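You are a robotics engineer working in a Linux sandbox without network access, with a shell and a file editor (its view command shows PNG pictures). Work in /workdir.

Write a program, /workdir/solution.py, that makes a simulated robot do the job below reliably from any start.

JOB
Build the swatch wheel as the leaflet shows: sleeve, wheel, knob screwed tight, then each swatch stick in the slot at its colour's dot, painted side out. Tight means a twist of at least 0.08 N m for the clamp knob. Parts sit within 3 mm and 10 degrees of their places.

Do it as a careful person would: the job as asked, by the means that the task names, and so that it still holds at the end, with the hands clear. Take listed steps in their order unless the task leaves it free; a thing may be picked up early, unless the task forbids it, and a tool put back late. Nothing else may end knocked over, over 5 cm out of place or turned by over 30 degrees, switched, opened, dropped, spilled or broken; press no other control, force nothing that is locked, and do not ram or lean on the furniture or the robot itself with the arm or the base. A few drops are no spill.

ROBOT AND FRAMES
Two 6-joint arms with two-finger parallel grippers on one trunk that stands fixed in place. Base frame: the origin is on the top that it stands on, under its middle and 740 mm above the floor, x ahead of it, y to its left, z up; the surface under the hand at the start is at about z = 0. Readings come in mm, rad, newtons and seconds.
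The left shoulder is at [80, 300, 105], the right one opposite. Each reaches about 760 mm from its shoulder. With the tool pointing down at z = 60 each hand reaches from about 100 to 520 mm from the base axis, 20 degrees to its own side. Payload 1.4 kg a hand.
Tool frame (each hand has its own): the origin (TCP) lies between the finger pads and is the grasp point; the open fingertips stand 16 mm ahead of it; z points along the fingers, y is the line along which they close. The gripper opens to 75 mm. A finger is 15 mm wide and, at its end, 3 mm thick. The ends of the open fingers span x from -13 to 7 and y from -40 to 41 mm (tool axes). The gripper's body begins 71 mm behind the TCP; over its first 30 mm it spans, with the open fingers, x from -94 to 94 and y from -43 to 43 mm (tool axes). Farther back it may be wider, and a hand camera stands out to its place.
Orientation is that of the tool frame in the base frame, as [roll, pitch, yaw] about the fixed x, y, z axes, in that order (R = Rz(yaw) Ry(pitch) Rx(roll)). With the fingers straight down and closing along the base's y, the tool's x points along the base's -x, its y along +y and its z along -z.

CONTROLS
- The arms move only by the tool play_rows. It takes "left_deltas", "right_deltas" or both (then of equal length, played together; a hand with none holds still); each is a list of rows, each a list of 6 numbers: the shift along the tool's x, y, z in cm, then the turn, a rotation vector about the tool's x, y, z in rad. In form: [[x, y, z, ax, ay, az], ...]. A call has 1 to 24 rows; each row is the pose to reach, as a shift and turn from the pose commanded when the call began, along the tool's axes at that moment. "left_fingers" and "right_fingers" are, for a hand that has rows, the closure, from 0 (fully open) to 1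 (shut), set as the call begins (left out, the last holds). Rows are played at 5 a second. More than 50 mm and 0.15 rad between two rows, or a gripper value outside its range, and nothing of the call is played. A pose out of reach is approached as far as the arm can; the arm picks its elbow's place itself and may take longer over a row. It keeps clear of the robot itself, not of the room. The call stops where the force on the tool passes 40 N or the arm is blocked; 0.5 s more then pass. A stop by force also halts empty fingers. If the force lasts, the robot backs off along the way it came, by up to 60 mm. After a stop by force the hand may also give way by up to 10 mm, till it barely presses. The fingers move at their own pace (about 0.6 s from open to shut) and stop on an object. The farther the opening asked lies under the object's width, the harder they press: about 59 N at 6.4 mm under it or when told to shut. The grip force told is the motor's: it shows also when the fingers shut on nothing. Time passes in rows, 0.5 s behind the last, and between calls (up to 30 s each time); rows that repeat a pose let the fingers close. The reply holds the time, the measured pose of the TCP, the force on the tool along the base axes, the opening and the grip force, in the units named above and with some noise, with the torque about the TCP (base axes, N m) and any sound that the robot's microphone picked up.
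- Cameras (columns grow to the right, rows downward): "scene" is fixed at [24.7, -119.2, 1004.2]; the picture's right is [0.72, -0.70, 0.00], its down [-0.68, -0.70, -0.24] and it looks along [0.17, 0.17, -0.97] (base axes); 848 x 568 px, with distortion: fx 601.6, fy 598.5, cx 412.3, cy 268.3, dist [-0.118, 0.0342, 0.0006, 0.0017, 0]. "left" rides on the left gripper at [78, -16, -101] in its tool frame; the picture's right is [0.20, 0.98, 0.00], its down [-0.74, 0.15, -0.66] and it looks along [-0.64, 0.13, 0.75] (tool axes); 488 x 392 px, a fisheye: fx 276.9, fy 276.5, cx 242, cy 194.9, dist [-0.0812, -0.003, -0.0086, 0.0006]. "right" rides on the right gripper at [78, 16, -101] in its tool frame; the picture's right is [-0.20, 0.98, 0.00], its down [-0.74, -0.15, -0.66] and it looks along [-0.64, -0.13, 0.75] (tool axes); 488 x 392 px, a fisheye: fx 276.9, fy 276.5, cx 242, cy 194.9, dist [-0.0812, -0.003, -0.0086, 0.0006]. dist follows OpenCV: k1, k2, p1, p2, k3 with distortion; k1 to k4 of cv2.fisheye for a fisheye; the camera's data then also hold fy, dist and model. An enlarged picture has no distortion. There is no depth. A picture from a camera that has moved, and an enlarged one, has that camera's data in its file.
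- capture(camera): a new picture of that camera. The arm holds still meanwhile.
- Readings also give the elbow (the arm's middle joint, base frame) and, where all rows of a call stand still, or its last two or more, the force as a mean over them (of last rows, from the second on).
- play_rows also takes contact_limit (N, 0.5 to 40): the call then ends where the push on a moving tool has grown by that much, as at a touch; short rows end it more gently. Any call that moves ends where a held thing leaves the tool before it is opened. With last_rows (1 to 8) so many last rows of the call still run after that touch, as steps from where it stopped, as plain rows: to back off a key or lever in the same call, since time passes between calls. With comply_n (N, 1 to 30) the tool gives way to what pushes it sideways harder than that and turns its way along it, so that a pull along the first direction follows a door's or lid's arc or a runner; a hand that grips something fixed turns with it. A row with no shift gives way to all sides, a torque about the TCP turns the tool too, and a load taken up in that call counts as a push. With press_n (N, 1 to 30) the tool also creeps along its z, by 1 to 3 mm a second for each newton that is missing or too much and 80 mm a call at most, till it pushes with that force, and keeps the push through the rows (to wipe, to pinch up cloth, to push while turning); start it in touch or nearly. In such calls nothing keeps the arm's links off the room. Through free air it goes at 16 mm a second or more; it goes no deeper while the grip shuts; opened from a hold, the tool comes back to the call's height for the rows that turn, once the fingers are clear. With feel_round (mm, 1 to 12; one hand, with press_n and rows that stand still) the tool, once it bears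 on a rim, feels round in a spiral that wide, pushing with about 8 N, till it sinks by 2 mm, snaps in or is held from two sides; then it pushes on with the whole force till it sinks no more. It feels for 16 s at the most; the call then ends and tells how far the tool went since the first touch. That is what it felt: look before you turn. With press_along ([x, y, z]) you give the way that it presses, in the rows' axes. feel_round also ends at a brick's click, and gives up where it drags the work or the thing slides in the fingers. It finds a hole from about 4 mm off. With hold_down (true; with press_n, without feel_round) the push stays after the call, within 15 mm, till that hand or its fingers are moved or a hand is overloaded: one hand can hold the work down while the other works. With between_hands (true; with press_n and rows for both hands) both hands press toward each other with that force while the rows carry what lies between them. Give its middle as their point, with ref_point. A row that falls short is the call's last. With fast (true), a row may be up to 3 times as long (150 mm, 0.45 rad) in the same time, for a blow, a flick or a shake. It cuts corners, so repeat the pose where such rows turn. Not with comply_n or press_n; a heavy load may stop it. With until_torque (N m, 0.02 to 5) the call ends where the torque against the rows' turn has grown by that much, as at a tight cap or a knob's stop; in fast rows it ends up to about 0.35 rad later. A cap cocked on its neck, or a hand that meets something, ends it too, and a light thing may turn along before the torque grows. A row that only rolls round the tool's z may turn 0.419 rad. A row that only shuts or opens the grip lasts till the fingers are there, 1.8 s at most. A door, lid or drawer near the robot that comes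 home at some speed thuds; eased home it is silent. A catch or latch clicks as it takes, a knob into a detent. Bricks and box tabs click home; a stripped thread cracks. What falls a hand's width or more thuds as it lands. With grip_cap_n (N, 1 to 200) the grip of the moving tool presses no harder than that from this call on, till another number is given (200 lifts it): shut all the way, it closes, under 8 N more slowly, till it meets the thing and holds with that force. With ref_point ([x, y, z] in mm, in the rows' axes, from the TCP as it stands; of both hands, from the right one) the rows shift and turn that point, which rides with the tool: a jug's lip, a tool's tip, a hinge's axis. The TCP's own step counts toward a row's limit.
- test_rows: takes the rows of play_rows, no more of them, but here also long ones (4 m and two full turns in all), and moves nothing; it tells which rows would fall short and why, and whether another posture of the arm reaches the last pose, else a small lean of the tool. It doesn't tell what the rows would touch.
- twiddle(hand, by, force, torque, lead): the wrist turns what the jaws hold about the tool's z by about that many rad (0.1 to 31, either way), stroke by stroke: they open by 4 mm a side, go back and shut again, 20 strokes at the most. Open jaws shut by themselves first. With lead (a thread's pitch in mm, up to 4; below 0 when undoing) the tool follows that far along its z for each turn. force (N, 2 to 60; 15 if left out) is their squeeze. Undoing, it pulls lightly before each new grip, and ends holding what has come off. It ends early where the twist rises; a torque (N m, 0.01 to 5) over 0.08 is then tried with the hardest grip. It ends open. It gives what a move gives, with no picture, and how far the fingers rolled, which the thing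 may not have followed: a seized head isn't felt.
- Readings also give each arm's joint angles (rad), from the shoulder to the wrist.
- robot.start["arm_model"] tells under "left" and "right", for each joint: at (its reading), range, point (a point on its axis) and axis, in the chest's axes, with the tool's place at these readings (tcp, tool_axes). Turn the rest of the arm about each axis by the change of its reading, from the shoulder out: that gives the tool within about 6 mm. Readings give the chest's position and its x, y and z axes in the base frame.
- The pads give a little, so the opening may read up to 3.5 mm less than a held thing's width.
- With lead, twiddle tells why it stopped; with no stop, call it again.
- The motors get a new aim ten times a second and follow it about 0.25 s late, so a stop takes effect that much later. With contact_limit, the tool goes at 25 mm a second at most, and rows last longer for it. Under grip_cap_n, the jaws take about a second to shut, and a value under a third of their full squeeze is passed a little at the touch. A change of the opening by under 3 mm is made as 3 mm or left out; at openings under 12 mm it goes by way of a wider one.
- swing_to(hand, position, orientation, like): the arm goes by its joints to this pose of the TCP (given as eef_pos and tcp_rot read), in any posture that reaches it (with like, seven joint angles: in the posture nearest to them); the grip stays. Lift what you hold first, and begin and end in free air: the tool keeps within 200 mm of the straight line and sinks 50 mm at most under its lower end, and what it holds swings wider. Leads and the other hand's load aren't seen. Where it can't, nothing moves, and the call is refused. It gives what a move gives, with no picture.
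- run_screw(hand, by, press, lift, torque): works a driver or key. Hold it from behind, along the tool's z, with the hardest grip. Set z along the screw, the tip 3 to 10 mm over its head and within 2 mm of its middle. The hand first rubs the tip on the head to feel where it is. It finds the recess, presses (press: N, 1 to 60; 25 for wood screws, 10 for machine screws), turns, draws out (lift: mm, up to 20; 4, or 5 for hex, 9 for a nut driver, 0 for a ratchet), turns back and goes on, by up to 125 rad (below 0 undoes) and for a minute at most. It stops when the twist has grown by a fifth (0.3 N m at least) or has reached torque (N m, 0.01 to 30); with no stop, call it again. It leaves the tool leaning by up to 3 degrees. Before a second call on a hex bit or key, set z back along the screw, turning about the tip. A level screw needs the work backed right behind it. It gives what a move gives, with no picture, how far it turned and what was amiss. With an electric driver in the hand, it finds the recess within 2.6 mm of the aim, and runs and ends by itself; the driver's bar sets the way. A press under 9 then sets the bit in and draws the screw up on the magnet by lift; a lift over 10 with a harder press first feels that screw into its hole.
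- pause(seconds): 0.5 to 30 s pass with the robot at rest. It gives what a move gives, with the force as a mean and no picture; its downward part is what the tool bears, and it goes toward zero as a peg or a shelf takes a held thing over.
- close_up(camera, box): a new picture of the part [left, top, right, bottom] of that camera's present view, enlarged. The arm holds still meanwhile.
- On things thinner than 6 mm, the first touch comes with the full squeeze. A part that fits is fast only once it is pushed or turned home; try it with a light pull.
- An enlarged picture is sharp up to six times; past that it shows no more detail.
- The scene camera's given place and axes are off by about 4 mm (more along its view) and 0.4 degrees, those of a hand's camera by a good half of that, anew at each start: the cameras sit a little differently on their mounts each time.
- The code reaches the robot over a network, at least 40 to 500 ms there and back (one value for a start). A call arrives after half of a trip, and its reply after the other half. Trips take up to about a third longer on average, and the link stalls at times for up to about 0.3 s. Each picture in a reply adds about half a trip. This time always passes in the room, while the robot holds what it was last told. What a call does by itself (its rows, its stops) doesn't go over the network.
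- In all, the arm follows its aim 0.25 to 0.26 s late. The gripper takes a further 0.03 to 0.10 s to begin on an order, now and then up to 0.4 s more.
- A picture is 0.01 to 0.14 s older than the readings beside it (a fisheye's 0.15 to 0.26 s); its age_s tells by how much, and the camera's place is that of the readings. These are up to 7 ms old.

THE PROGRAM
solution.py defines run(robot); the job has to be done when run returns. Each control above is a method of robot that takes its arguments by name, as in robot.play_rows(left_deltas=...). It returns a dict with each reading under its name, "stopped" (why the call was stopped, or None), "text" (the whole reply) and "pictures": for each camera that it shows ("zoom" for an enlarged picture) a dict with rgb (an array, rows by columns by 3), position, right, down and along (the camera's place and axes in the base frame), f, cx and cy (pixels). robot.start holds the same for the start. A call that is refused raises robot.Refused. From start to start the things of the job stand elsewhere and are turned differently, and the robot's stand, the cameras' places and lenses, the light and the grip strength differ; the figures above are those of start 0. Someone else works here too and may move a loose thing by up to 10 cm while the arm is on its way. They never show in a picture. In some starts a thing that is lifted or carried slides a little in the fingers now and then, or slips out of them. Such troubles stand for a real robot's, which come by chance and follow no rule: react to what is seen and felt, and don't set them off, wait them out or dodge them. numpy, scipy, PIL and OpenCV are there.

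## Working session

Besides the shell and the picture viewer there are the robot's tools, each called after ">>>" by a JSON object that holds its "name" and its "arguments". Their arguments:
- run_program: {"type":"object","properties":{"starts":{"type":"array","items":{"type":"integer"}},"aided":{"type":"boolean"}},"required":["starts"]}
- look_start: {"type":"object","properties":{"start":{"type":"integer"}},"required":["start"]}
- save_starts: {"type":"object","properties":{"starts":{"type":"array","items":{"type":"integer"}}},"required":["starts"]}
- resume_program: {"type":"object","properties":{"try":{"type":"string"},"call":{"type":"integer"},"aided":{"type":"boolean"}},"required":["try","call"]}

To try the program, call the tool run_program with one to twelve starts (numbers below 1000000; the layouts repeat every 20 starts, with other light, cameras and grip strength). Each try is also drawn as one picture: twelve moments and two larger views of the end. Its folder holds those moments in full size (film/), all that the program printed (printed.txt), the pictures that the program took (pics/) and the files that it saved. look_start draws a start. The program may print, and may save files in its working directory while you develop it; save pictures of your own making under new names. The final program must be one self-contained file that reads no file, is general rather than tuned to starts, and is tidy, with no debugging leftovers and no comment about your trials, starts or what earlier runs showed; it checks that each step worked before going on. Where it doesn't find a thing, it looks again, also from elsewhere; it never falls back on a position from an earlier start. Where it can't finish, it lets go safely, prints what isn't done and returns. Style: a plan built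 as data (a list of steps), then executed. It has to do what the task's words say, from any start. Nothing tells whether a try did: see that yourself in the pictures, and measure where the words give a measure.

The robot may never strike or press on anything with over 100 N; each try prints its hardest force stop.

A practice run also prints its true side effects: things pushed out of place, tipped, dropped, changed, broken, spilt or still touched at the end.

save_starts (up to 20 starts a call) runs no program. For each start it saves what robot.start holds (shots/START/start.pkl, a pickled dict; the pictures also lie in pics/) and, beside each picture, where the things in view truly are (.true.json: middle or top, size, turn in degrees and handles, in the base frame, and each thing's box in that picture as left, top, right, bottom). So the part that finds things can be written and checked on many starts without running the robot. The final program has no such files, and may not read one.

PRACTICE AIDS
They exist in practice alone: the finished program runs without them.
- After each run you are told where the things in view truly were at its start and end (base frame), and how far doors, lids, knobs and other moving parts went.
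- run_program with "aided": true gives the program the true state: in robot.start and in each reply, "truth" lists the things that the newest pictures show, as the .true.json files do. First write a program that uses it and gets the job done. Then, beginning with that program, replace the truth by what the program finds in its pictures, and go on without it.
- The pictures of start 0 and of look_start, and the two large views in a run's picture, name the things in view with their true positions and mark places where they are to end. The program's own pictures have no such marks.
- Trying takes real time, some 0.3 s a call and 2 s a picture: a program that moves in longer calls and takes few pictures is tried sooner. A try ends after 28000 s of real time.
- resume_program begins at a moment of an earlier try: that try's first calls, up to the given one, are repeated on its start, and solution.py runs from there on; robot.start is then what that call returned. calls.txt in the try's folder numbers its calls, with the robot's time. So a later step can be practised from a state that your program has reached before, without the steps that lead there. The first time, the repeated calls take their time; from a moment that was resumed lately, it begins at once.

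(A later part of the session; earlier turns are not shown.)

View /workdir/runs/029_start212/film.png

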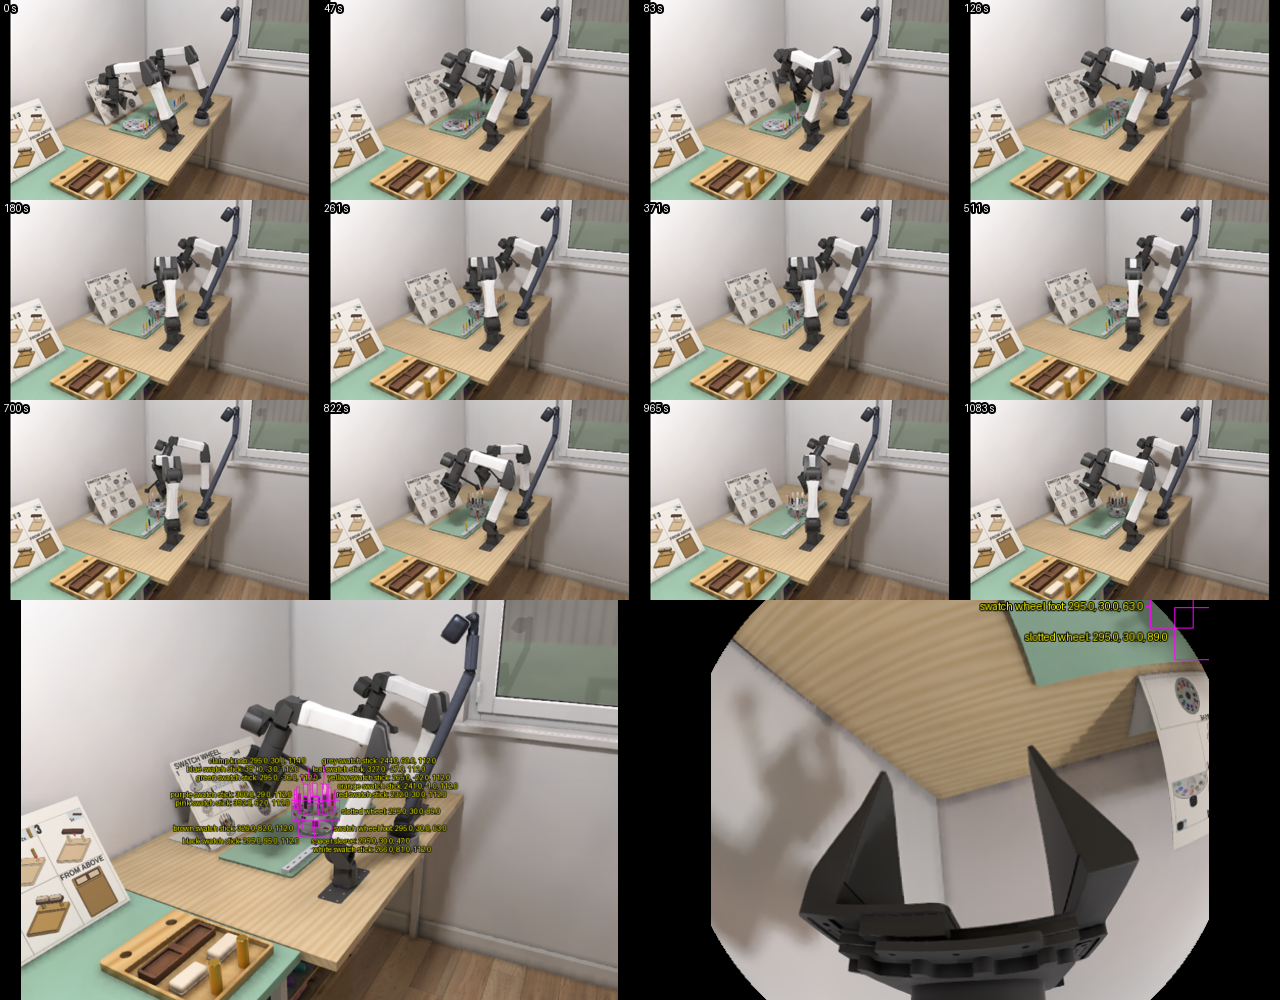

